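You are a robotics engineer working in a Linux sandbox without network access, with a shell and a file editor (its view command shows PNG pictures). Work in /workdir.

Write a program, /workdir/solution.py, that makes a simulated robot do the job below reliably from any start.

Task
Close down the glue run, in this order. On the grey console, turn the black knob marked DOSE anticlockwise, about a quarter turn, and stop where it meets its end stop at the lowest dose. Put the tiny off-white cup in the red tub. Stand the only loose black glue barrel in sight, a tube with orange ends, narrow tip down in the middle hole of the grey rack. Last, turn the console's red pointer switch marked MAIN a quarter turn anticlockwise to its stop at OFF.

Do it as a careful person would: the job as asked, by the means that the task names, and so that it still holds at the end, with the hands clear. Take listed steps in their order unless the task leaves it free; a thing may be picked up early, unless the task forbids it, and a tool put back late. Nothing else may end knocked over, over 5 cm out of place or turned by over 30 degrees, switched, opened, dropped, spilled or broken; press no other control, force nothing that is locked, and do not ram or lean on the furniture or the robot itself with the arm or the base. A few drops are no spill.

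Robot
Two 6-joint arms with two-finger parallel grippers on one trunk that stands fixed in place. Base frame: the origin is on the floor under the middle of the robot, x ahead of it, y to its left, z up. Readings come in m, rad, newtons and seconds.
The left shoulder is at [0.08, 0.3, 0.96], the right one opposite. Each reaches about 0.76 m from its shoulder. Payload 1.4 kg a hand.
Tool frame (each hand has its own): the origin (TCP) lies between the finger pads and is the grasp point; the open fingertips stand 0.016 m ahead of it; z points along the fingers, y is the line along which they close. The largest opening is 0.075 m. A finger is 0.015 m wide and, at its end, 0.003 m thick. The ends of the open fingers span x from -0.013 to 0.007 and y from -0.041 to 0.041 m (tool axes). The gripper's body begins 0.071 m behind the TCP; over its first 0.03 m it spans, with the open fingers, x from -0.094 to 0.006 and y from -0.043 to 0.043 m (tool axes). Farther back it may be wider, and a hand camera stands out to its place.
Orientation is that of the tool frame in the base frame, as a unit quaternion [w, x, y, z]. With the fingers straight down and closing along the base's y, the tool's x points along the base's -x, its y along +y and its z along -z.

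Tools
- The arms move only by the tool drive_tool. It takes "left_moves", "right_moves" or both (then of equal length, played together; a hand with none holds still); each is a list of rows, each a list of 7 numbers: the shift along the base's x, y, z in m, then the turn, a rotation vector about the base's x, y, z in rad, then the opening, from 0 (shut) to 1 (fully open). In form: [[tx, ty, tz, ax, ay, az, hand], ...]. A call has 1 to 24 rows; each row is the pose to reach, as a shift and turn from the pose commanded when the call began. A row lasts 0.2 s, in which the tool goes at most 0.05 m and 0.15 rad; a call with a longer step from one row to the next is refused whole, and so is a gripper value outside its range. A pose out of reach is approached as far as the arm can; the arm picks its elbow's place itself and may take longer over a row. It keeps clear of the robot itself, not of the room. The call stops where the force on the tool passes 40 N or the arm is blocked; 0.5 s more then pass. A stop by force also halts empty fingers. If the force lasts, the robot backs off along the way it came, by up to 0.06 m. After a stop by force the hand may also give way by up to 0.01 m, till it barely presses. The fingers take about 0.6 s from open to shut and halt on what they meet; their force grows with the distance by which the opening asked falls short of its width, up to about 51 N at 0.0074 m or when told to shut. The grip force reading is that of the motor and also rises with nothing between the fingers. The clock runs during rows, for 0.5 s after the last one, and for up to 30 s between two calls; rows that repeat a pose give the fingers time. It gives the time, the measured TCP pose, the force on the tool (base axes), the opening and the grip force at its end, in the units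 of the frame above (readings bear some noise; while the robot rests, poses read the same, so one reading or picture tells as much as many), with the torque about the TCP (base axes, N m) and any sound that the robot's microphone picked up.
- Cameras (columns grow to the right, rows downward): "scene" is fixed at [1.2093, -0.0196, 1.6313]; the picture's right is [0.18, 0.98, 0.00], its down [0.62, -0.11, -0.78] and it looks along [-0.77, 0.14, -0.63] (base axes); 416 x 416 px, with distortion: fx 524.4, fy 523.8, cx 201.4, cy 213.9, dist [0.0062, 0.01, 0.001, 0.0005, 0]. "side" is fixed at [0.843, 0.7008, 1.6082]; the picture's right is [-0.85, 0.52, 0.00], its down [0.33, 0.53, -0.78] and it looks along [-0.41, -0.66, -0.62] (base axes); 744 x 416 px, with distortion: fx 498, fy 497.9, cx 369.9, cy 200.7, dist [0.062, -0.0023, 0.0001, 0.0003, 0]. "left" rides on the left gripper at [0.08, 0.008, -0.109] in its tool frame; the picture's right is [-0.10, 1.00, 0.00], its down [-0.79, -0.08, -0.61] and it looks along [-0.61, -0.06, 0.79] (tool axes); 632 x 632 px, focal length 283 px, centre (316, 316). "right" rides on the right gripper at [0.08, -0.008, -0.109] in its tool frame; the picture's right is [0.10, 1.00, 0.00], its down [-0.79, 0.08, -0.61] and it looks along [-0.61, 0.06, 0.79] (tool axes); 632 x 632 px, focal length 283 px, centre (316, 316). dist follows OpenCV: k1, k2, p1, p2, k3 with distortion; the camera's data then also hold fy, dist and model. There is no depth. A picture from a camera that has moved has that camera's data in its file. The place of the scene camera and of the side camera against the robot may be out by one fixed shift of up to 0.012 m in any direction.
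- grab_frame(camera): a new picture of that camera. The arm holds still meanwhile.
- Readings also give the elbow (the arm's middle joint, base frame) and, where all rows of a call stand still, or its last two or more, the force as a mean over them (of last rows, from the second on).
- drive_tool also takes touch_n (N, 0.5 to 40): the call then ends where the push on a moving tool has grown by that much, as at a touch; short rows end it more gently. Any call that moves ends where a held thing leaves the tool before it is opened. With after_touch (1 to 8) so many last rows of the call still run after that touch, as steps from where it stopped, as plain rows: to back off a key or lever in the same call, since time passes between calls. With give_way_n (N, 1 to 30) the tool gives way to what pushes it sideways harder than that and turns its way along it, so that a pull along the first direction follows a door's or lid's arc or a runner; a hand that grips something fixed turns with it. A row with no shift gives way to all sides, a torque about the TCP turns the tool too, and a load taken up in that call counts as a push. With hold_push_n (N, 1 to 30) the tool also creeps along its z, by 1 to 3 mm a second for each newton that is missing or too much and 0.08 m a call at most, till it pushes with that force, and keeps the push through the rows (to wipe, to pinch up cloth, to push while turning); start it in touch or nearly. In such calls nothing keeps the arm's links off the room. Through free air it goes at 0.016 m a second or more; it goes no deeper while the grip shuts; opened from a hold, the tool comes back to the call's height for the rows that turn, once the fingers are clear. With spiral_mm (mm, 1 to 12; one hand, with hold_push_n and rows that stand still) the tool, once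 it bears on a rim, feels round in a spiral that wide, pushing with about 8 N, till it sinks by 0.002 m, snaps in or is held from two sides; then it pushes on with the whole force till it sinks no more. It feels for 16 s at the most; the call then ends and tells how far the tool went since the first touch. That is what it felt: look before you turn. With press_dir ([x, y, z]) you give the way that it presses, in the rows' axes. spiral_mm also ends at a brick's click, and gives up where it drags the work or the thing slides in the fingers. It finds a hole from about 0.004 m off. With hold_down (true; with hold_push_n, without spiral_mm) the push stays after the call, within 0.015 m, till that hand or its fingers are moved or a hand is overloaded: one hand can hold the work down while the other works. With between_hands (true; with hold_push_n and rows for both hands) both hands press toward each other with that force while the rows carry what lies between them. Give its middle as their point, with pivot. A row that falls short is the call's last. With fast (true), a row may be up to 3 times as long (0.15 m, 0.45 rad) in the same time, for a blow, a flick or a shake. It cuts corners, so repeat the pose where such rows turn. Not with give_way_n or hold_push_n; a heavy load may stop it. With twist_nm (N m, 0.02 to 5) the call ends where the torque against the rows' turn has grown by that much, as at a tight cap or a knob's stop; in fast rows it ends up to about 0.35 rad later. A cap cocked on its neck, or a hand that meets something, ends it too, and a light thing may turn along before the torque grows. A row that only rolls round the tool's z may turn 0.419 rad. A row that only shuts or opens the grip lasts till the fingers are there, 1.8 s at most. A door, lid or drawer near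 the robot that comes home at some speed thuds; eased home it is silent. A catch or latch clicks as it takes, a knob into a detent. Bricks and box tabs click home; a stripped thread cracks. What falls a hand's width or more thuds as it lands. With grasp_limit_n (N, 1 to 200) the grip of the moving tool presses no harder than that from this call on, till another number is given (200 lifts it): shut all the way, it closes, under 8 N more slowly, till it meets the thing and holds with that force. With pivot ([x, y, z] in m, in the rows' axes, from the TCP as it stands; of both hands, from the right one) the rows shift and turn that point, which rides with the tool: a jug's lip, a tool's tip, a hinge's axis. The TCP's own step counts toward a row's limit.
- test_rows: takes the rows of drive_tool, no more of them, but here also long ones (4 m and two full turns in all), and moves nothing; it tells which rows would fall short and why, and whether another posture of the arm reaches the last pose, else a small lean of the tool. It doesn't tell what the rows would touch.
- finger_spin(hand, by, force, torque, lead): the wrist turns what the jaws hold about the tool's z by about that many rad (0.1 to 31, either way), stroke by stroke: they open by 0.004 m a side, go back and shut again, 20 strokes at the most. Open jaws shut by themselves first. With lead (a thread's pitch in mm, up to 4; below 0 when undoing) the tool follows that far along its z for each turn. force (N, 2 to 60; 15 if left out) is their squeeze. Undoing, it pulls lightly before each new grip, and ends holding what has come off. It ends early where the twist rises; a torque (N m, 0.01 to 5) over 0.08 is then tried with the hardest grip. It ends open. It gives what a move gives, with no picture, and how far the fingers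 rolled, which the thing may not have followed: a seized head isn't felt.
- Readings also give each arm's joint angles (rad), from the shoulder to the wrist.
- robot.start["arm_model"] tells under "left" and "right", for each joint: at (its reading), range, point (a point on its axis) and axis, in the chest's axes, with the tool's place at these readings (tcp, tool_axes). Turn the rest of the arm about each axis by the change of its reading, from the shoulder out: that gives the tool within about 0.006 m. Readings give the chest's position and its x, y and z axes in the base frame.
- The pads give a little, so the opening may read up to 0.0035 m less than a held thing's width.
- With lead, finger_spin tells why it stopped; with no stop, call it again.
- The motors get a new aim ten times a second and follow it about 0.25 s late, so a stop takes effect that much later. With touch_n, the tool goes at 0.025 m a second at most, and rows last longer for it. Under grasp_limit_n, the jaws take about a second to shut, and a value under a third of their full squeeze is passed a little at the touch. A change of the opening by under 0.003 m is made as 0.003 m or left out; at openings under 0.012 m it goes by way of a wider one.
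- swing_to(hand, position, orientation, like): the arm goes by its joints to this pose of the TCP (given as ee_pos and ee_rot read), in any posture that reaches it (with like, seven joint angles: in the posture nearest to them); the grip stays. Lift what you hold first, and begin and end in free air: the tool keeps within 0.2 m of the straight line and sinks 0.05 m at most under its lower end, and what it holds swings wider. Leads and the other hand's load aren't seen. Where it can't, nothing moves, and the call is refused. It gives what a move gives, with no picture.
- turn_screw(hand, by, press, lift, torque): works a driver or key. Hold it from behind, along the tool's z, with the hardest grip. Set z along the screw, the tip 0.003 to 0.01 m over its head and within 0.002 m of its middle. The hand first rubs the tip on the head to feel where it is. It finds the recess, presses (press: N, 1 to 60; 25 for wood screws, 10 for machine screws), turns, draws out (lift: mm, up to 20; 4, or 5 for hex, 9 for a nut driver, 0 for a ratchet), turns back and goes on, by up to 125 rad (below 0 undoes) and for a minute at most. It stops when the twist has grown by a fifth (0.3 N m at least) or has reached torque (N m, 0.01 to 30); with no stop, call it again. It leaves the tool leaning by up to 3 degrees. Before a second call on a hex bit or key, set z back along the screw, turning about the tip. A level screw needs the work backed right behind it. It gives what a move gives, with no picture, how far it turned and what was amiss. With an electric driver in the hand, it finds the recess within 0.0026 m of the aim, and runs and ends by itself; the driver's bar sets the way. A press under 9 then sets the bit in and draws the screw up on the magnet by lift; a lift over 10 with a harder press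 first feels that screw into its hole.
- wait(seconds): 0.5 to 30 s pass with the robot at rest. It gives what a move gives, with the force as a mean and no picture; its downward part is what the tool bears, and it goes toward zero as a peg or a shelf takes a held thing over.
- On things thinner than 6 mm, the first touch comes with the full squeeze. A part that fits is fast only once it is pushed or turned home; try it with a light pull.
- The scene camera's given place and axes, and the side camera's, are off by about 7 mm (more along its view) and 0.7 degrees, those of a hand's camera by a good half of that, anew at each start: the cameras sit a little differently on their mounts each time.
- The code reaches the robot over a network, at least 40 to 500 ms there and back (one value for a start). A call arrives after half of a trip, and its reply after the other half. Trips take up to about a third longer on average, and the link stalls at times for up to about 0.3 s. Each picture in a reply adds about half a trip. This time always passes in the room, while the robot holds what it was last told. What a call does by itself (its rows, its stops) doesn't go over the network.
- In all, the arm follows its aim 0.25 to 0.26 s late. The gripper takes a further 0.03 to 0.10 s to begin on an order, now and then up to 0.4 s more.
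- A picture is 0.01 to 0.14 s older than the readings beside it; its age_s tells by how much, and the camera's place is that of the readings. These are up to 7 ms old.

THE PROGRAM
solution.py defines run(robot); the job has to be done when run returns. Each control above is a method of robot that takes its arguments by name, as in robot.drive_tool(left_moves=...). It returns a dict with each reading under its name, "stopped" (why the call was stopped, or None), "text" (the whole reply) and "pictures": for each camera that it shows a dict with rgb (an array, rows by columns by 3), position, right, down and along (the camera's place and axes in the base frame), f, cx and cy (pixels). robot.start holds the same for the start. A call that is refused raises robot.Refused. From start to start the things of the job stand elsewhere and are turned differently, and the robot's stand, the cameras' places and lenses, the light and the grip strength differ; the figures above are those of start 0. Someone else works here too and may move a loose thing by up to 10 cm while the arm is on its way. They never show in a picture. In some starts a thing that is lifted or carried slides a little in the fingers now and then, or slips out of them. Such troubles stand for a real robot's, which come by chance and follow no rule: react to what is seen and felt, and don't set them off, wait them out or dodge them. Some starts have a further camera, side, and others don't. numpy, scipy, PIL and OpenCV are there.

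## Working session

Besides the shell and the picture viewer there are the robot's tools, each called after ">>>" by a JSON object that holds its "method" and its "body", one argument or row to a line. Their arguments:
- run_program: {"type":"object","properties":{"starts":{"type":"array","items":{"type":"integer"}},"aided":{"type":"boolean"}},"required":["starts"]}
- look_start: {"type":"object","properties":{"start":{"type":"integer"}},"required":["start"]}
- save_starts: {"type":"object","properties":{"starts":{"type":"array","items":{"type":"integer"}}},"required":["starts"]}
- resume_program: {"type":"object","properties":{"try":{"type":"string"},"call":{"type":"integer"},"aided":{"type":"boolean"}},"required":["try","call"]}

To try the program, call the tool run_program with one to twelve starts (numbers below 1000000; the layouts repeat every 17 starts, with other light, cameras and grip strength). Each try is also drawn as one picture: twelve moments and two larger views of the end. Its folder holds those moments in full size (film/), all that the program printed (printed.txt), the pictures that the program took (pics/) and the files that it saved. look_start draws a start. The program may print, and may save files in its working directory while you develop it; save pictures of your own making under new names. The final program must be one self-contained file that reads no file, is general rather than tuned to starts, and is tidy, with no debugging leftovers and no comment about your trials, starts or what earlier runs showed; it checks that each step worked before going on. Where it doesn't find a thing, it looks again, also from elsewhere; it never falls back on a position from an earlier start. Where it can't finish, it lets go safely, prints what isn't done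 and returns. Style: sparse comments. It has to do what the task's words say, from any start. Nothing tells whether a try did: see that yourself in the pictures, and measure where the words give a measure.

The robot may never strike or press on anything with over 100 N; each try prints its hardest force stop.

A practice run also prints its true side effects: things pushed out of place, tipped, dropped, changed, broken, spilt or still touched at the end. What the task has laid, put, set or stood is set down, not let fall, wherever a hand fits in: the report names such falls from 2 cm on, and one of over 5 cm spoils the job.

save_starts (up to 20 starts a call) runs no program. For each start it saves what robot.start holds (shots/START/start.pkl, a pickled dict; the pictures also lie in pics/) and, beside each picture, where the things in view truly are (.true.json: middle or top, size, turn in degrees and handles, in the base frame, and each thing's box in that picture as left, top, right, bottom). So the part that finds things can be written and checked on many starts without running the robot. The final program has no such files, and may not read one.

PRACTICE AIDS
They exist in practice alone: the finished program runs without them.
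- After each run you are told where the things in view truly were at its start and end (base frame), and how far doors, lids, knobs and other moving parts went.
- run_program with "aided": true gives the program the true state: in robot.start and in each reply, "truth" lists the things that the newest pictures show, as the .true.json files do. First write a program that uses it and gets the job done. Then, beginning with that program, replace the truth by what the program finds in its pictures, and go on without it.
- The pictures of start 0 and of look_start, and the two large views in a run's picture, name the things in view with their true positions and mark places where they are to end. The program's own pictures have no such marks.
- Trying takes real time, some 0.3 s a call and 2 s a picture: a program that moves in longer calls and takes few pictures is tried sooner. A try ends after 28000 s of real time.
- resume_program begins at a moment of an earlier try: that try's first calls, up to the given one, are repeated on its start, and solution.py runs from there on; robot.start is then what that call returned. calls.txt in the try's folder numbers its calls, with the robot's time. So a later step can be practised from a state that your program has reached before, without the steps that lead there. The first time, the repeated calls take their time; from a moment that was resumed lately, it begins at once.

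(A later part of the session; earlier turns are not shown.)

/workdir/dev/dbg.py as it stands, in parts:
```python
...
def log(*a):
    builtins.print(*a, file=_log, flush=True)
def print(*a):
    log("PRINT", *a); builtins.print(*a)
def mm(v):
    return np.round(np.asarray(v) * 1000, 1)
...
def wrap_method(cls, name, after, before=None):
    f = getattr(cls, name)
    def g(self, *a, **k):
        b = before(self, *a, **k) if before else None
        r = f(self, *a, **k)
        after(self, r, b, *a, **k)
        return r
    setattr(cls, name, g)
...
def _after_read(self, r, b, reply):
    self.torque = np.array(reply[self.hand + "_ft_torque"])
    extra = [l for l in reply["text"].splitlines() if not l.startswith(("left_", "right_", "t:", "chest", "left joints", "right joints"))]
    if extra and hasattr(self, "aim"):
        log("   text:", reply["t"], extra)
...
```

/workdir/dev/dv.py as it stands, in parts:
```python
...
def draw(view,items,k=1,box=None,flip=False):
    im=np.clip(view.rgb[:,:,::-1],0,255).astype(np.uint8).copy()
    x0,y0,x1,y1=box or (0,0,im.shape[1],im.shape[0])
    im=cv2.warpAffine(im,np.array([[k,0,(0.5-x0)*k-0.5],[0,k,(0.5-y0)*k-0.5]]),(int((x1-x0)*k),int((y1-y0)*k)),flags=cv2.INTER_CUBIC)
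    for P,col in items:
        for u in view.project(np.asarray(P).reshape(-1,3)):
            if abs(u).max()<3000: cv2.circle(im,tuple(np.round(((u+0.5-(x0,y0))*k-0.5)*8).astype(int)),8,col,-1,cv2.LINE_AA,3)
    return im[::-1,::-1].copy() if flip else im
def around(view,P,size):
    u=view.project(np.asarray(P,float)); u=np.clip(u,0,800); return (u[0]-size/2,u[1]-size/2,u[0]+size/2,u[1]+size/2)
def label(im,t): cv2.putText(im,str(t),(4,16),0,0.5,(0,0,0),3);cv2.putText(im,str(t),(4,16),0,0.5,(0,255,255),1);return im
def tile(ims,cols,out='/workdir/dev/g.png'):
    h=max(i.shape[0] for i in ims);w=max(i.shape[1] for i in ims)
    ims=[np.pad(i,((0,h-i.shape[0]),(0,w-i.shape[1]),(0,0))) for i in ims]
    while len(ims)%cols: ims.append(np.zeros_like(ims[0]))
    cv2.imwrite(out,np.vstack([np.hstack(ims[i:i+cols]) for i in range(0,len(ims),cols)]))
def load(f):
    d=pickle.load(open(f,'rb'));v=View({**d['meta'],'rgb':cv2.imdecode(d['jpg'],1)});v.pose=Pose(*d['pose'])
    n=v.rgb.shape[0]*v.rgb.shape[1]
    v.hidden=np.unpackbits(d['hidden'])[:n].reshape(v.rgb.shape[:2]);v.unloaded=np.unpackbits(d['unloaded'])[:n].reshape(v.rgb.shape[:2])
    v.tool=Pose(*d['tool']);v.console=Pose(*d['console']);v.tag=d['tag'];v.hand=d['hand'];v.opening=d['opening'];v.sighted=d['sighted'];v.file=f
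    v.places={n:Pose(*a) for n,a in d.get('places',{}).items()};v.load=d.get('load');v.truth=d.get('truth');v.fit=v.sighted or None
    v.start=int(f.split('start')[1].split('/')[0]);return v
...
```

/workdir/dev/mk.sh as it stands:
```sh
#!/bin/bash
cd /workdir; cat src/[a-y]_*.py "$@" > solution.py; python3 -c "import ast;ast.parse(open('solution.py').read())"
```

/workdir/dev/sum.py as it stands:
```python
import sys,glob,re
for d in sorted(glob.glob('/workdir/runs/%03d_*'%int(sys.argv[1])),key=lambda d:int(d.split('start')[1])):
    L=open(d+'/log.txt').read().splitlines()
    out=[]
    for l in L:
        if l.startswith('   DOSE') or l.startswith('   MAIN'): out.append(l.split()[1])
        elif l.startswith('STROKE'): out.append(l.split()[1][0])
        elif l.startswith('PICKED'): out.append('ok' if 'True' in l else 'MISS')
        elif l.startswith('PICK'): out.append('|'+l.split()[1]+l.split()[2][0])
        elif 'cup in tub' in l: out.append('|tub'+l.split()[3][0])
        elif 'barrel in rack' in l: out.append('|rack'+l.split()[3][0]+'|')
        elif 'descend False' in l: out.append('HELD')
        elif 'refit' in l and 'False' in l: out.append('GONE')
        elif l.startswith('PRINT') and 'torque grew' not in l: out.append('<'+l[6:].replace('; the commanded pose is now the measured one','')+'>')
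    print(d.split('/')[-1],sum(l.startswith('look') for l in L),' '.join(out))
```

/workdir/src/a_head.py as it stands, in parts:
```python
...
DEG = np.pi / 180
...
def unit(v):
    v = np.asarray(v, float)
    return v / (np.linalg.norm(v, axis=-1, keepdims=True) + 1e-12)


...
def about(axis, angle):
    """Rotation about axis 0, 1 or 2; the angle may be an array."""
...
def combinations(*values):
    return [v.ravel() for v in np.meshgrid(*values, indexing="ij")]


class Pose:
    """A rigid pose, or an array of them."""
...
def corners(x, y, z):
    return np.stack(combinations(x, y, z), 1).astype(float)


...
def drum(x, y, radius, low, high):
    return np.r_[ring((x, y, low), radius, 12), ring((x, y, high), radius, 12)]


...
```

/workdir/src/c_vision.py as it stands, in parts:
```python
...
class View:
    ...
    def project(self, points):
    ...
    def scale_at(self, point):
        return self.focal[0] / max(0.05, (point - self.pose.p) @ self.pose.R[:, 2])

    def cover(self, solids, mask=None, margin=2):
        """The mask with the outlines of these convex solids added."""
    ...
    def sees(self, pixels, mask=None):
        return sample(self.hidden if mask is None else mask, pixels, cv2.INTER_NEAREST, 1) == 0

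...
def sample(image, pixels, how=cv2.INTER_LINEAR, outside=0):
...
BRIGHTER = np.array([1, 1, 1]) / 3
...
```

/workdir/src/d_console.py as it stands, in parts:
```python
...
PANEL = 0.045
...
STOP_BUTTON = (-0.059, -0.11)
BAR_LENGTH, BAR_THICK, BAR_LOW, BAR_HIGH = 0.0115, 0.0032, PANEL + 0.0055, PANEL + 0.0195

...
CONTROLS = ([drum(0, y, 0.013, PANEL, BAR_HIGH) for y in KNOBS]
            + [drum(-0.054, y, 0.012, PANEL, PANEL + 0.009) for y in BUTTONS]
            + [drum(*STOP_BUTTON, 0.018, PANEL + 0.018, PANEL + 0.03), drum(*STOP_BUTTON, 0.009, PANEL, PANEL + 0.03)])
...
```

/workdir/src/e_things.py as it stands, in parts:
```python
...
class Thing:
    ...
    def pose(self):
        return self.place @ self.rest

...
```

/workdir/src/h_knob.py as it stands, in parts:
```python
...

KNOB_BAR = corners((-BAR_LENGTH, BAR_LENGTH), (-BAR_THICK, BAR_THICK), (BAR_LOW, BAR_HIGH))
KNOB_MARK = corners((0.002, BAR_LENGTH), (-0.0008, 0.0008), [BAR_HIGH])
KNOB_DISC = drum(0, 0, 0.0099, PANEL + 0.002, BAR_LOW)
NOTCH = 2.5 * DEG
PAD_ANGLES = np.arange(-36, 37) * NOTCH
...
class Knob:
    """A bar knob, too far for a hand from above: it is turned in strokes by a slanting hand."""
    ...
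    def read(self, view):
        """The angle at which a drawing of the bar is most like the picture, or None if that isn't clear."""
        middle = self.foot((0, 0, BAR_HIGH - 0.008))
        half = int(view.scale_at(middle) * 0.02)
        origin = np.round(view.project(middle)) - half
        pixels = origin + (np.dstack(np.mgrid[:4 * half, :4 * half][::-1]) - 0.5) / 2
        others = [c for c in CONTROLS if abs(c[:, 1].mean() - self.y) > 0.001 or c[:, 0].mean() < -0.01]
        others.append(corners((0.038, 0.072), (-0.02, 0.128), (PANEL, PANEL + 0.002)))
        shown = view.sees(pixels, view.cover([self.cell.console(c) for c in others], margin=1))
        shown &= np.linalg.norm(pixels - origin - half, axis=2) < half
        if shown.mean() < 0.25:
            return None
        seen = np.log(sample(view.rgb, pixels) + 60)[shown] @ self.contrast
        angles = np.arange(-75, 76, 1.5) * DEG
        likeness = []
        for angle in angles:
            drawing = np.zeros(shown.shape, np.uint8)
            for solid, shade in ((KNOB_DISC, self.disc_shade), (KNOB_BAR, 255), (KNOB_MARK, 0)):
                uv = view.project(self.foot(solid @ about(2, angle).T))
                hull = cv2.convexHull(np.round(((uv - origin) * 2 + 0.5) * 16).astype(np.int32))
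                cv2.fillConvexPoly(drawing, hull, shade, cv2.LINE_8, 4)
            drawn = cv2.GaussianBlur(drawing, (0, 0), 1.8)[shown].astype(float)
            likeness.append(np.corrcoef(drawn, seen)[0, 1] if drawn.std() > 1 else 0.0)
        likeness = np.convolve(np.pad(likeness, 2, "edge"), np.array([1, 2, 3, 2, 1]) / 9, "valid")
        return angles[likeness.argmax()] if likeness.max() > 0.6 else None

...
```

```bash
cd /workdir && python3 dev/sum.py 21; grep -n -B12 -A14 "passed its limit" runs/021_start7/log.txt | cut -c1-190 | head -50; grep -n -B8 -A30 "PRINT.*left the tool" runs/021_start13/log.txt | cut -c1-190
```

```text
021_start2 44 -28.5 h -21.0 h -6.0 h 15.0 h 21.0 e 54.0 |tubF |cupl ok |tubT |barrelr ok |barrelr ok |rackT| -42.0 a 43.5
021_start5 41 -34.5 a -4.5 h 15.0 e 49.5 e 51.0 |tubF |cupl ok |tubT |barrelr ok |barrelr ok |rackT| -42.0 a 43.5
021_start7 34 -36.0 a -3.0 e 51.0 |tubF |cupl ok |tubT |barrelr ok |barrelr ok |rackT| -42.0 a <right arm stopped: stopped in row 1 (right hand): the force on the tool passed its limit at 40 N (the readings are from after the stop)> 42.0
021_start10 37 -34.5 h -3.0 e -1.5 e 51.0 |tubF |cupl ok |tubT |barrelr ok |barrelr ok |rackT| -40.5 a 45.0
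021_start11 36 -34.5 a -3.0 e 51.0 |tubF |cupl ok |tubT |barrelr ok |barrelr ok |rackT| -42.0 a 43.5
021_start13 38 -36.0 a -3.0 e 48.0 |tubF |cupl ok |tubT |barrelr ok |barrelr ok |rackT| -43.5 a <right arm stopped: stopped in row 4 (right hand): the held thing left the tool> -6.0 a 45.0
94-     step [0.2 0.6 0.2] [ 0.8 -0.7 -0.1] [-0.4 -0.3  1.5] 23.7
95-     step [0.4 0.7 1.5] [ 0.8 -0.8 -0.2] [-0.9 -0.1  2.1] 23.7
96-     step [ 0.4 -0.2  0.9] [ 1.1 -1.  -0.3] [-0.7  0.3  2.5] 23.7
97-  descend True miss [ 0.4 -0.2  0.9] [ 1.1 -1.  -0.3] fold 1.63 open 23.7 f [-0.7  0.3  2.5]
98-  let go at [10. 74. -1.] 23.7 torque 0.04
99-look 30 barrel_in_rack l [ 601.   62. 1057.] [ 64. -25. -47.] 0.89/518 moved [0.5 0.8 0.4] [0.1 0.2 0.3]
100-  barrel in rack True 0.89/58 [0.3 1.2 1.4] [  1.    0.2 -57.3]
101-look 31 angle r [ 600.  -62. 1062.] [132. -13. -34.] 0.96/648 moved [-1.2  0.6  1.5] [ 0.2  0.4 -0.1]
102-   MAIN -42.0
103-STROKE across [-15.  56.  10.] [48. 65. 11.] 0
104-look 32 stroke r [ 700. -107. 1037.] [-13.  61.  14.] 0.71/167 moved [-1.3  1.2 -1.2] [ 0.2 -0.   0.1]
105-look 33 stroke r [ 705. -107.  996.] [-14.  58.  11.] 0.69/181 moved [-0.7 -0.8 -1.6] [ 0.1 -0.1  0.1]
106:   text: 388.1 ['stops so far: 1, the hardest at 40 N', 'stopped in row 1 (right hand): the force on the tool passed its limit at 40 N (the readings are from after the stop); the command
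107:PRINT right arm stopped: stopped in row 1 (right hand): the force on the tool passed its limit at 40 N (the readings are from after the stop); the commanded pose is now the measured one
108-   text: 388.9 ['stops so far: 1, the hardest at 40 N']
109-   text: 389.7 ['stops so far: 1, the hardest at 40 N']
110-  descend True miss [-0.4 -0.8 -2.4] [ 0.2 -0.1 -0. ] fold 0.25 open 35.5 f [8.7 3.1 2. ]
111-   text: 392.2 ['stops so far: 1, the hardest at 40 N']
112-  close 8.5 51.5 shift [-0.7  1.3 -0.6]
113-   text: 397.4 ['stops so far: 1, the hardest at 40 N']
114-   text: 399.9 ['heard: click', 'stops so far: 1, the hardest at 40 N', 'stopped in row 10 (right hand): the torque grew by the amount asked; the commanded pose is now the measured one']
115-PRINT right arm stopped: stopped in row 10 (right hand): the torque grew by the amount asked; the commanded pose is now the measured one
116-  let go at [46. 62.  7.] 8.1 torque -0.34
117-   text: 400.8 ['stops so far: 1, the hardest at 40 N']
118-   text: 402.4 ['stops so far: 1, the hardest at 40 N']
119-   text: 404.4 ['stops so far: 1, the hardest at 40 N']
120-   text: 409.1 ['stops so far: 1, the hardest at 40 N']
121-   text: 409.9 ['stops so far: 1, the hardest at 40 N']
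106-look 32 angle r [ 600. -123. 1060.] [ 91.  39. -41.] 0.86/560 moved [ 0.4 -0.9  2. ] [ 0.1 -0.1 -0.3]
107-   MAIN -43.5
108-STROKE across [-15.  58.  10.] [47. 68. 11.] 0
109-look 33 stroke r [ 705. -118. 1040.] [-14.  64.  14.] 0.67/130 moved [2.2 1.8 1.1] [0.3 0.  0.4]
110-look 34 stroke r [ 707. -117. 1006.] [-15.  62.  12.] 0.62/142 moved [0.6 0.6 0.8] [ 0.1 -0.1  0. ]
111-  descend True miss [ 0.8 -0.1  0.2] [-0.2 -0.4 -0.2] fold 0.41 open 33.1 f [5.6 0.8 2.2]
112-  close 20.9 47.9 shift [-0.2  0.6 -6. ]
113-   text: 383.3 ['stopped in row 4 (right hand): the held thing left the tool; the commanded pose is now the measured one']
114:PRINT right arm stopped: stopped in row 4 (right hand): the held thing left the tool; the commanded pose is now the measured one
115-  let go at [-8. 58.  8.] 8.7 torque -0.04
116-look 35 angle r [ 657. -179. 1008.] [-98. -14.  33.] 0.95/186 moved [-0.6 -0.1  1.3] [ 0.2  0.1 -0. ]
117-   MAIN -6.0
118-STROKE across [-3. 55. 10.] [47. 68. 11.] 0
119-look 36 stroke r [ 703. -120. 1038.] [-2. 61. 12.] 0.71/202 moved [-0.2  0.4  0.1] [ 0.2  0.  -0. ]
120-look 37 stroke r [ 706. -118. 1006.] [-2. 59. 11.] 0.60/155 moved [0.5 0.5 0.4] [ 0.1 -0.  -0. ]
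121-  descend True miss [-0.2  0.1  0.5] [ 0.4  0.1 -0.2] fold 0.38 open 33.6 f [-5.2 -1.6 -1.3]
122-  close 8.7 47.6 shift [ 1.7  0.3 -1.4]
123-   text: 415.6 ['heard: click', 'stopped in row 9 (right hand): the torque grew by the amount asked; the commanded pose is now the measured one']
124-PRINT right arm stopped: stopped in row 9 (right hand): the torque grew by the amount asked; the commanded pose is now the measured one
125-  let go at [45. 65.  6.] 8.4 torque -0.33
126-look 38 angle r [ 600. -121. 1054.] [125. -11. -32.] 0.90/522 moved [0.1 1.4 1. ] [-0.  -0.1 -0. ]
127-   MAIN 45.0
```

```bash
cd /workdir && cat > dev/t_ktruth.py <<'E'
exec(open('/workdir/dev/dv.py').read())
import re
for d in sorted(glob.glob('runs/%03d_*'%int(sys.argv[1])),key=lambda d:int(d.split('start')[1])):
    print(d);name=None
    for l in open(d+'/log.txt'):
        l=l.rstrip()
        if l.startswith('look'):
            k=int(l.split()[1]);tag=l.split()[2];last=l
            act=tag in('angle','stroke')
        elif l.startswith(('   DOSE','   MAIN')):
            T=pickle.load(open(d+'/v%03d.pkl'%k,'rb'))['truth'];n='glue dose dial' if 'DOSE' in l else 'main switch'
            t=T.get(n);now=None
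            if t:
                now=[v for kk,v in t.items() if isinstance(v,dict)]
                now=t['now'] if 'now' in t else now[0]['now']
                now=(55 if 'DOSE' in l else 45)-now
            print(l,'true',now and round(now,1),' from',last.split('] [')[0].split('[')[1],last.split('] [')[1].split(']')[0])
        elif l.startswith('STROKE') or (act and l.startswith(('  descend','  close','  let go'))): print('      ',l[:110])
E
timeout 100 python3 dev/t_ktruth.py 21
```

```text
runs/021_start2
   DOSE -28.5 true -35.0  from  599.   -2. 1055.  83. -25. -48.
       STROKE hub [-30.  66.   0.] [-13.  67.   0.] 23
         descend True miss [-0.5 -0.4 -0. ] [-0.1  0.4 -0.2] fold 0.36 open 40.0 f [ 2.1 -1.7  1.5]
         close 20.5 54.7 shift [ 0.4 -0.3 -0.2]
         let go at [-13.  67.   0.] 20.5 torque -0.11
   DOSE -21.0 true -18.5  from  601.   59. 1009. -132.  -12.   33.
       STROKE hub [-25.  66.   0.] [-15.  67.   0.] 23
         descend True miss [ 0.2  0.2 -1.1] [ 0.2  0.2 -0.1] fold 0.35 open 39.5 f [ 3.9 -0.8 -0.3]
         close 20.5 55.3 shift [-0.2  0.9  0.2]
         let go at [-15.  67.  -0.] 20.5 torque -0.06
   DOSE -6.0 true -0.3  from  601.   62. 1008. -132.  -12.   33.
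       STROKE hub [-35.  68.   0.] [-13.  68.   0.] 14
         descend True miss [-0.1  0.6 -0.4] [ 0.2  0.4 -0.1] fold 0.38 open 39.5 f [-1.2  0.  -0.2]
         close 20.5 55.5 shift [0.3 0.5 0.1]
         let go at [-14.  68.   0.] 20.5 torque -0.15
   DOSE 15.0 true 21.1  from  601.   60. 1010. -132.  -12.   34.
       STROKE hub [-20.  66.   0.] [-13.  68.   0.] 14
         descend True miss [-1.   0.1 -0.1] [ 0.6  1.  -0.1] fold 0.43 open 39.5 f [ 0.7 -0.8 -1.4]
         close 20.8 55.1 shift [-0.1  0.1  0.2]
         let go at [-13.  68.  -0.] 20.8 torque -0.08
   DOSE 21.0 true 25.5  from  600.   62. 1007. -132.  -12.   33.
       STROKE ends [-53.  70.  17.] [-13.  72.  17.] 0
         descend True miss [ 0.4  0.5 -0.2] [-0.   0.  -0.2] fold 0.37 open 39.8 f [-8.1  2.4 -0.8]
         close 28.0 54.7 shift [1.3 1.2 0.6]
         let go at [-24.  69.  16.] 27.8 torque -0.04
   DOSE 54.0 true 54.7  from  599.   62. 1005. -132.  -12.   33.
   MAIN -42.0 true -45.0  from  661. -124. 1058.  65.  38. -42.
       STROKE across [-20.  52.  14.] [47. 68. 17.] 0
         descend True miss [-0.6 -1.2  3.1] [ 0.2  0.6 -0.1] fold 0.43 open 33.5 f [0.6 0.2 1.7]
         close 9.7 54.4 shift [1.1 0.2 0.2]
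         let go at [45. 65. 12.] 9.5 torque -0.28
   MAIN 43.5 true 45.0  from  659. -123. 1052.  64.  38. -40.
runs/021_start5
   DOSE -34.5 true -35.0  from  599.   -2. 1058. -141.  -24.   47.
       STROKE across [-30.  69.  -6.] [-10.  69.  -6.] 23
         descend True miss [-0.2 -1.7  4.6] [ 0.3  0.3 -0.3] fold 0.34 open 33.4 f [-14.3   5.9  -1.8]
         close 7.5 54.6 shift [ 0.4 -1.1  3.3]
         let go at [-12.  70.  -3.] 7.3 torque -0.08
   DOSE -4.5 true -0.3  from  604.    1. 1008. -141.  -24.   47.
       STROKE hub [-33.  68.   0.] [-13.  68.   0.] 15
         descend True miss [ 0.1  0.5 -0.7] [-0.2 -0.8  0.1] fold 0.27 open 40.0 f [-3.2  0.8  1.4]
         close 20.6 55.5 shift [0.4 0.5 0. ]
         let go at [-13.  67.  -0.] 20.6 torque -0.12
   DOSE 15.0 true 18.0  from  603.   -1. 1060. -141.  -25.   48.
       STROKE ends [-53.  71.  17.] [-15.  72.  17.] 4
         descend True miss [-0.2 -1.   2.5] [-0.2 -0.9 -0.4] fold 0.29 open 39.6 f [-6.8  2.2 -1.1]
         close 28.5 55.1 shift [1.2 1.  1.1]
         let go at [-15.  71.  15.] 27.9 torque -0.27
   DOSE 49.5 true 55.0  from  604.   -1. 1061. -141.  -25.   48.
       STROKE ends [-33.  68.  11.] [-20.  70.  11.] 0
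         descend True miss [0.7 0.3 0.8] [ 0.2 -0.2  0.2] fold 0.31 open 39.9 f [-3.2  1.5 -0.5]
         close 27.0 54.9 shift [0.7 0.6 0.6]
         let go at [-32.  68.  11.] 26.8 torque -0.01
   DOSE 51.0 true 55.0  from  605.   -1. 1054. -141.  -23.   47.
   MAIN -42.0 true -45.0  from  659. -242. 1058. -106.  -24.   48.
       STROKE across [-20.  52.  14.] [47. 69. 17.] 0
         descend True miss [-1.6 -0.9 -7.9] [ 0.4  1.3 -0.3] fold 0.37 open 33.1 f [-6.7 -1.5 -3. ]
         close 7.6 54.6 shift [-0.8 -1.3  1.4]
         let go at [46. 68. 14.] 6.9 torque 0.03
   MAIN 43.5 true 45.0  from  599. -124. 1057. 126. -12. -34.
runs/021_start7
   DOSE -36.0 true -35.0  from  660.   58. 1060. -135.  -24.   48.
       STROKE across [-12.  60.   0.] [-10.  60.   0.] 23
         descend True miss [ 2.4 -0.9  4.7] [-0.5 -1.1 -0.1] fold 0.33 open 34.0 f [-5.4  1.3 -0.3]
         close 7.0 52.5 shift [0.3 0.6 2. ]
         let go at [-10.  59.  -0.] 7.0 torque -0.08
   DOSE -3.0 true -0.3  from  598.   61. 1006. -132.  -11.   32.
       STROKE ends [-72.  71.  23.] [-12.  63.  21.] 0
         descend True miss [-1.1  0.1 -0.1] [0.6 0.7 0.9] fold 0.34 open 40.0 f [-8.6  0.9 -2.7]
         close 28.1 52.0 shift [-0.1  0.1  0.5]
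         let go at [-15.  62.  20.] 27.0 torque 0.00
   DOSE 51.0 true 55.0  from  599.   61. 1005. -132.  -11.   33.
   MAIN -42.0 true -45.0  from  600.  -62. 1062. 132. -13. -34.
       STROKE across [-15.  56.  10.] [48. 65. 11.] 0
         descend True miss [-0.4 -0.8 -2.4] [ 0.2 -0.1 -0. ] fold 0.25 open 35.5 f [8.7 3.1 2. ]
         close 8.5 51.5 shift [-0.7  1.3 -0.6]
         let go at [46. 62.  7.] 8.1 torque -0.34
   MAIN 42.0 true 45.0  from  600.  -63. 1052. 131. -10. -32.
runs/021_start10
   DOSE -34.5 true -35.0  from  660.   61. 1060. -135.  -24.   48.
       STROKE hub [-35.  54.   0.] [-10.  53.   0.] 23
         descend True miss [-1.  -0.6 -0.1] [0.4 0.7 0.1] fold 0.31 open 39.9 f [-10.9   1.7  -0.4]
         close 20.6 54.4 shift [-0.5 -1.2  0.2]
         let go at [-10.  53.  -0.] 20.6 torque -0.02
   DOSE -3.0 true -0.3  from  662.   61. 1055. -134.  -24.   47.
       STROKE ends [-73.  64.  22.] [-13.  57.  20.] 0
         descend True miss [-0.9 -1.5 -6.1] [ 0.2  0.3 -0.3] fold 0.35 open 39.5 f [-2.7 -0.2  1.5]
         close 0.0 41.6 shift [ 0.  -4.4  0.7]
         let go at [-73.  66.  22.] 0.0 torque -0.02
   DOSE -1.5 true 0.3  from  660.   61. 1055. -134.  -23.   47.
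       STROKE ends [-73.  64.  22.] [-13.  57.  20.] 0
         descend True miss [ 2.2 -1.9  1.1] [-0.1 -0.1 -0.4] fold 0.39 open 39.9 f [-16.5   2.4  -3.6]
         close 28.7 54.4 shift [0.4 0.4 2.1]
         let go at [-12.  56.  18.] 26.9 torque -0.04
   DOSE 51.0 true 55.0  from  662.   62. 1056. -134.  -24.   47.
   MAIN -40.5 true -45.0  from  601.  -62. 1012.  97.  38. -41.
       STROKE across [-15.  66.  11.] [47. 71. 11.] 0
         descend True miss [-0.4 -0.3 -1.1] [-0.3  0.4 -0. ] fold 0.42 open 33.6 f [-8.9 -5.  -3.2]
         close 7.7 54.3 shift [ 1.2 -0.1  3.6]
         let go at [44. 70.  8.] 7.3 torque -0.31
   MAIN 45.0 true 45.0  from  600.  -65. 1007.  96.  38. -41.
runs/021_start11
   DOSE -34.5 true -35.0  from  601.   62. 1058. -136.  -24.   47.
       STROKE across [-28.  58.   5.] [-10.  59.   5.] 23
         descend True miss [ 0.4 -0.8  2.7] [ 0.3 -0.2 -0.3] fold 0.39 open 34.5 f [ 5.6 -1.8  2.5]
         close 7.3 51.7 shift [-0.5 -0.5 -0.8]
         let go at [-9. 59.  2.] 7.0 torque -0.08
   DOSE -3.0 true -0.3  from  600.   62. 1005. -132.  -12.   33.
       STROKE ends [-75.  72.  23.] [-15.  61.  21.] 0
         descend True miss [-1.2 -0.8 -1.9] [0.2 0.6 0. ] fold 0.39 open 40.0 f [-8.1  0.3  0.7]
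         close 28.0 51.9 shift [-0.4 -0.7 -1.6]
         let go at [-16.  61.  19.] 27.0 torque 0.01
   DOSE 51.0 true 54.8  from  600.   62. 1001. -132.  -12.   33.
   MAIN -42.0 true -45.0  from  539. -121. 1011. 126.  -6. -20.
       STROKE across [-20.  56.  10.] [47. 64. 11.] 0
         descend True miss [-2.8 -0.2 -7.2] [-1.1  3.  -0.1] fold 0.33 open 35.7 f [11.3  4.   2.3]
         close 7.7 51.2 shift [-0.3  0.4 -1.6]
         let go at [45. 65.  6.] 7.3 torque -0.22
   MAIN 43.5 true 45.0  from  538. -123. 1008. 126.  -6. -19.
runs/021_start13
   DOSE -36.0 true -35.0  from  662.   63. 1059. -134.  -24.   47.
       STROKE across [-33.  61.   5.] [-10.  62.   5.] 23
         descend True miss [ 0.1 -0.5  2.4] [-0.1  0.2 -0.2] fold 0.41 open 33.6 f [-11.1   3.8  -2.2]
         close 7.5 47.1 shift [-0.3 -0.9 -0.4]
         let go at [-10.  61.   2.] 7.0 torque -0.07
   DOSE -3.0 true -0.3  from  601.   61. 1012. -132.  -13.   34.
       STROKE ends [-73.  72.  23.] [-13.  64.  22.] 0
         descend True miss [ 0.2 -1.2  1.8] [-0.2 -0.2  0.1] fold 0.36 open 40.0 f [-7.9  0.6 -2.6]
         close 29.3 49.9 shift [ 0.8 -0.1  1.3]
         let go at [-13.  63.  19.] 28.1 torque -0.21
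   DOSE 48.0 true 55.0  from  602.   61. 1007. -132.  -12.   34.
   MAIN -43.5 true -45.0  from  600. -123. 1060.  91.  39. -41.
       STROKE across [-15.  58.  10.] [47. 68. 11.] 0
         descend True miss [ 0.8 -0.1  0.2] [-0.2 -0.4 -0.2] fold 0.41 open 33.1 f [5.6 0.8 2.2]
         close 20.9 47.9 shift [-0.2  0.6 -6. ]
         let go at [-8. 58.  8.] 8.7 torque -0.04
   MAIN -6.0 true -6.4  from  657. -179. 1008. -98. -14.  33.
       STROKE across [-3. 55. 10.] [47. 68. 11.] 0
         descend True miss [-0.2  0.1  0.5] [ 0.4  0.1 -0.2] fold 0.38 open 33.6 f [-5.2 -1.6 -1.3]
         close 8.7 47.6 shift [ 1.7  0.3 -1.4]
         let go at [45. 65.  6.] 8.4 torque -0.33
   MAIN 45.0 true 45.0  from  600. -121. 1054. 125. -11. -32.
```

```bash
cd /workdir && cat >> dev/dbg.py <<'E'
wrap_method(Arm, "nudge", lambda s, r, b, shift, at: log("     nudge", mm(shift), "went", mm(s.pose(at) - b[0]), "dq", mm(s.q - b[1]), "lag", mm(s.goal - s.q), s.force), lambda s, shift, at: (s.pose(at), s.q))
wrap_method(Arm, "step_to", lambda s, r, b, pose, at, step: np.any(at) or log("     step", mm(pose(at) - s.pose(at)), "lag", mm(s.goal - s.q), s.force, mm(s.opening)))
E
sed -i 's/"t:", "chest"/"t:", "stops so far", "chest"/' dev/dbg.py
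cat > dev/t_kread.py <<'E'
exec(open('/workdir/dev/dv.py').read())
def labelled(runs=('021',)):
    out=[]
    for r in runs:
      for f in sorted(glob.glob('runs/%s_*/v*.pkl'%r)):
        d=pickle.load(open(f,'rb'))
        if d['tag']!='angle' or not d['truth']: continue
        red=d['hand']=='right'
        t=d['truth'].get('main switch' if red else 'glue dose dial')
        if not t: continue
        now=t['now'] if 'now' in t else [v for v in t.values() if isinstance(v,dict)][0]['now']
        v=load(f);v.red=red;v.true=((45 if red else 55)-now)*DEG;out.append(v)
    return out
if __name__=='__main__':
    V=labelled();ims=[]
    for v in V[:24]:
        foot=v.console@Pose((0,-0.12 if v.red else 0.06,0));m=foot((0,0,BAR_HIGH-0.008));s=v.scale_at(m)*0.04
        P=foot@Pose(R=about(2,v.true))
        ims.append(label(draw(v,[(P(KNOB_BAR),(0,255,0)),(P(KNOB_MARK),(255,255,0)),(foot(KNOB_DISC),(255,0,255))],200/s,around(v,m,s),flip=True),'%s %.0f'%(v.file[14:-4],v.true/DEG)))
    tile(ims,6)
E
timeout 100 python3 dev/t_kread.py
```

```text
(no output)
```

View /workdir/dev/g.png

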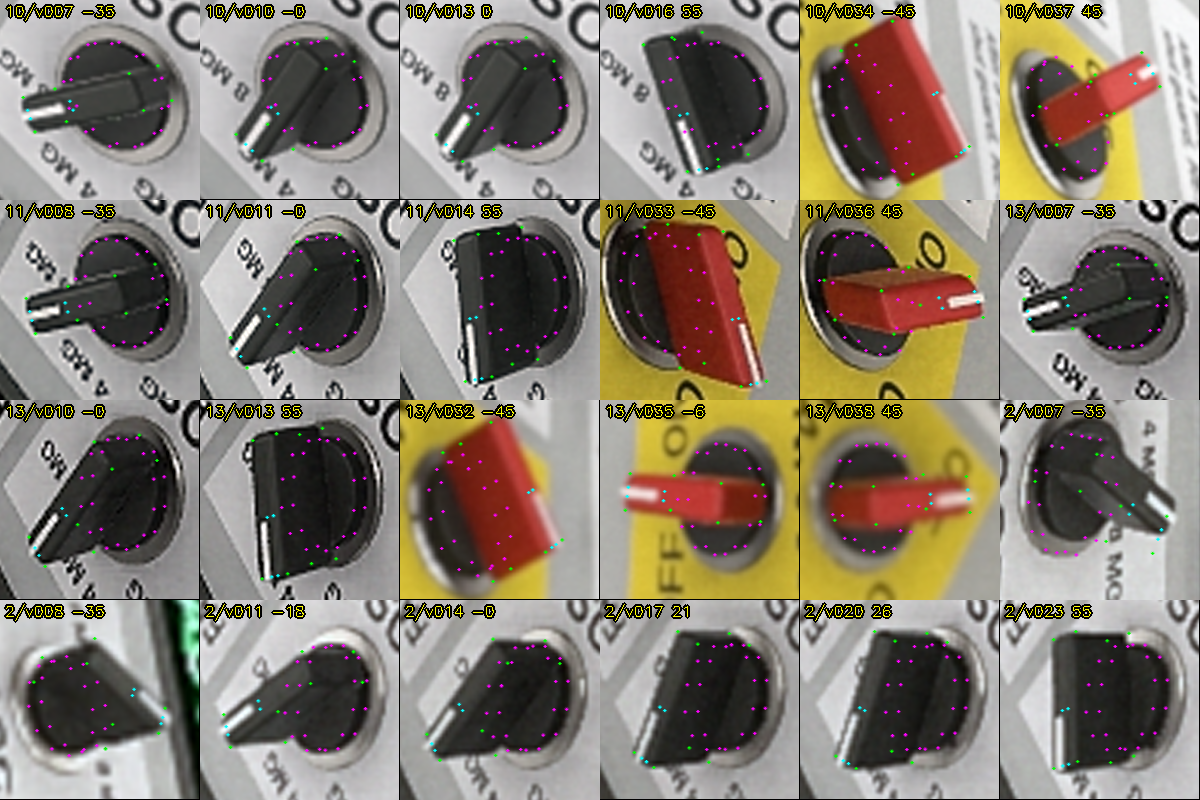

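```bash
cd /workdir && cat > dev/t_kfit.py <<'E'
exec(open('/workdir/dev/t_kread.py').read().split("if __name__")[0])
from scipy.optimize import minimize
V=[v for v in labelled() if v.sighted]
class C: pass
prep=[]
for v in V:
    y=-0.12 if v.red else 0.06
    foot=v.console@Pose((0,y,0));middle=foot((0,0,BAR_HIGH-0.008));half=int(v.scale_at(middle)*0.02)
    origin=np.round(v.project(middle))-half
    pixels=origin+(np.dstack(np.mgrid[:4*half,:4*half][::-1])-0.5)/2
    others=[c for c in CONTROLS if abs(c[:,1].mean()-y)>0.001 or c[:,0].mean()<-0.01]
    others.append(corners((0.038,0.072),(-0.02,0.128),(PANEL,PANEL+0.002)))
    shown=v.sees(pixels,v.cover([v.console(c) for c in others],margin=1))&(np.linalg.norm(pixels-origin-half,axis=2)<half)
    seen=np.log(sample(v.rgb,pixels)+60)[shown]@(np.array([1,-1,0]) if v.red else -BRIGHTER)
    prep.append((v,foot,origin,shown,seen))
def like(pr,angle,x):
    v,foot,origin,shown,seen=pr
    L,Lb,T,lo,hi,m0,m1,mw,r,d0,sh=x/1000
    dr=np.zeros(shown.shape,np.uint8)
    for solid,shade in ((drum(0,0,r,PANEL+d0,PANEL+lo),0 if v.red else 255),(corners((-Lb,L),(-T,T),(PANEL+lo,PANEL+hi)),255),(corners((m0,m1),(-mw,mw),[PANEL+hi]),0)):
        uv=v.project(foot(solid@about(2,angle).T))
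        hull=cv2.convexHull(np.round(((uv-origin)*2+0.5)*16).astype(np.int32))
        cv2.fillConvexPoly(dr,hull,shade,cv2.LINE_AA,4)
    return np.corrcoef(cv2.GaussianBlur(dr,(0,0),1.8)[shown].astype(float),seen)[0,1]
x0=np.array([11.5,11.5,3.2,5.5,19.5,2,11.5,.8,9.9,2,0])
f=lambda x:-np.mean([like(p,p[0].true,x) for p in prep])
print(f(x0))
x=x0.copy()
for step in (1,1,0.5,0.5,0.25,0.25):
    for i in range(10):
        c=[(f(x+k*step*np.eye(11)[i]),k) for k in (-1,0,1)];x+=min(c)[1]*step*np.eye(11)[i]
print(f(x),x)
A=np.arange(-75,76,1.5)*DEG
for X in (x0,x):
    e=[];
    for p in prep:
        l=np.convolve(np.pad([like(p,a,X) for a in A],2,'edge'),np.array([1,2,3,2,1])/9,'valid');e.append(((A[l.argmax()]-p[0].true)/DEG,l.max()))
    print(np.array(e).T)
E
timeout 500 python3 dev/t_kfit.py
```

```text
-0.899339905321137
-0.9320145527992596 [11.5  11.5   2.7   5.25 20.    3.25 11.5   1.05 10.4  -1.25  0.  ]
[[ 0.5  -2.7  -1.8  -4.    4.5   0.    0.5  -2.7  -3.8   3.   -1.5  -1.   -4.2  -7.    3.    0.4   0.    8.   -2.5  -5.7  -6.1  -6.   -2.2   3.   -1.5   0.5  -4.2  -4.5  -4.   -4.    3.
  -1.5  -1.   -2.7  -4.    3.   -3.  ]
 [ 0.91  0.9   0.9   0.91  0.98  0.97  0.83  0.84  0.83  0.97  0.93  0.84  0.81  0.83  0.97  0.96  0.93  0.95  0.91  0.92  0.92  0.91  0.91  0.96  0.92  0.88  0.88  0.89  0.88  0.88  0.94
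   0.92  0.86  0.85  0.84  0.94  0.88]]
[[ 0.5  -1.2  -0.3  -4.    4.5   0.    0.5  -1.2  -0.8   1.5   0.   -1.   -1.2  -4.    3.   -1.1   1.5   5.   -1.   -2.7  -4.6  -3.   -2.2   1.5   0.    0.5  -2.7  -1.5  -2.5  -2.5   1.5
   0.    0.5  -1.2  -2.5   3.   -1.5 ]
 [ 0.92  0.92  0.92  0.91  0.98  0.96  0.89  0.91  0.9   0.98  0.94  0.89  0.9   0.9   0.97  0.96  0.94  0.92  0.93  0.94  0.94  0.94  0.93  0.97  0.93  0.95  0.95  0.94  0.93  0.93  0.95
   0.93  0.91  0.93  0.92  0.96  0.89]]
```

```bash
cd /workdir && python3 - <<'E'
p='src/h_knob.py';s=open(p).read()
s=s.replace('''KNOB_BAR = corners((-BAR_LENGTH, BAR_LENGTH), (-BAR_THICK, BAR_THICK), (BAR_LOW, BAR_HIGH))
KNOB_MARK = corners((0.002, BAR_LENGTH), (-0.0008, 0.0008), [BAR_HIGH])
KNOB_DISC = drum(0, 0, 0.0099, PANEL + 0.002, BAR_LOW)
''','''KNOB_BAR = corners((-0.0115, 0.0115), (-0.0028, 0.0028), (BAR_LOW, BAR_HIGH))
KNOB_MARK = corners((0.003, 0.0115), (-0.001, 0.001), [BAR_HIGH])
KNOB_DISC = drum(0, 0, 0.0104, PANEL, BAR_LOW)
''')
s=s.replace('''        seen = np.log(sample(view.rgb, pixels) + 60)[shown] @ self.contrast
''','''        shifts = np.stack(combinations(*[np.linspace(-1, 1, 5) * 0.001 * view.scale_at(middle)] * 2), 1)
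        seen = np.log(sample(view.rgb, pixels[shown] + shifts[:, None]) + 60) @ self.contrast
        seen = unit(seen - seen.mean(1, keepdims=True))
''')
s=s.replace('''            likeness.append(np.corrcoef(drawn, seen)[0, 1] if drawn.std() > 1 else 0.0)
''','''            likeness.append((seen @ unit(drawn - drawn.mean())).max())
''')
s=s.replace("cv2.LINE_8, 4)","cv2.LINE_AA, 4)")
open(p,'w').write(s)
p='src/d_console.py';s=open(p).read()
s=s.replace("BAR_LENGTH, BAR_THICK, BAR_LOW, BAR_HIGH = 0.0115, 0.0032, PANEL + 0.0055, PANEL + 0.0195","BAR_LOW, BAR_HIGH = PANEL + 0.0055, PANEL + 0.02")
open(p,'w').write(s)
E
grep -n "BAR_LENGTH\|BAR_THICK" src/*.py
cat > dev/t_kread2.py <<'E'
exec(open('/workdir/dev/t_kread.py').read().split("if __name__")[0])
V=[v for v in labelled(sys.argv[1:]) if v.sighted]
class C: pass
e=[]
for v in V:
    c=C();c.console=v.console;c.nearer_arm=lambda p:None
    k=Knob(c,'',-0.12 if v.red else 0.06,v.red,0,0);a=k.read(v);e.append(np.nan if a is None else (a-v.true)/DEG)
print(np.array(e),np.nanstd(e))
E
timeout 200 python3 dev/t_kread2.py 021
```

```text
[ 0.5 -1.2 -0.3 -2.5  4.5  0.  -1.  -2.7 -8.3  1.5  0.  -1.  -2.7  9.5  3.  -1.1  1.5  5.  -4.  -2.7 -4.6 -4.5 -3.7  1.5  0.   0.5 -2.7 -3.  -7.  -7.   3.   0.  -2.5 -2.7 -8.5  1.5  0. ] 3.635162262533161
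```

```bash
cd /workdir && python3 - <<'E'
p='src/h_knob.py';s=open(p).read()
s=s.replace('''        shifts = np.stack(combinations(*[np.linspace(-1, 1, 5) * 0.001 * view.scale_at(middle)] * 2), 1)
        seen = np.log(sample(view.rgb, pixels[shown] + shifts[:, None]) + 60) @ self.contrast
        seen = unit(seen - seen.mean(1, keepdims=True))
''','''        seen = np.log(sample(view.rgb, pixels[shown]) + 60) @ self.contrast
''')
s=s.replace('''            likeness.append((seen @ unit(drawn - drawn.mean())).max())
''','''            likeness.append(unit(seen - seen.mean()) @ unit(drawn - drawn.mean()))
''')
open(p,'w').write(s)
E
timeout 200 python3 dev/t_kread2.py 021; dev/mk.sh dev/dbg.py
```

```text
[ 0.5 -1.2 -0.3 -4.   4.5  0.   0.5 -2.7 -0.8  1.5  0.  -1.  -2.7 -4.   3.  -1.1  1.5  5.  -1.  -2.7 -4.6 -4.5 -2.2  1.5  0.   0.5 -2.7 -1.5 -2.5 -2.5  1.5  0.  -1.  -1.2 -2.5  3.  -1.5] 2.2916815303765707
```

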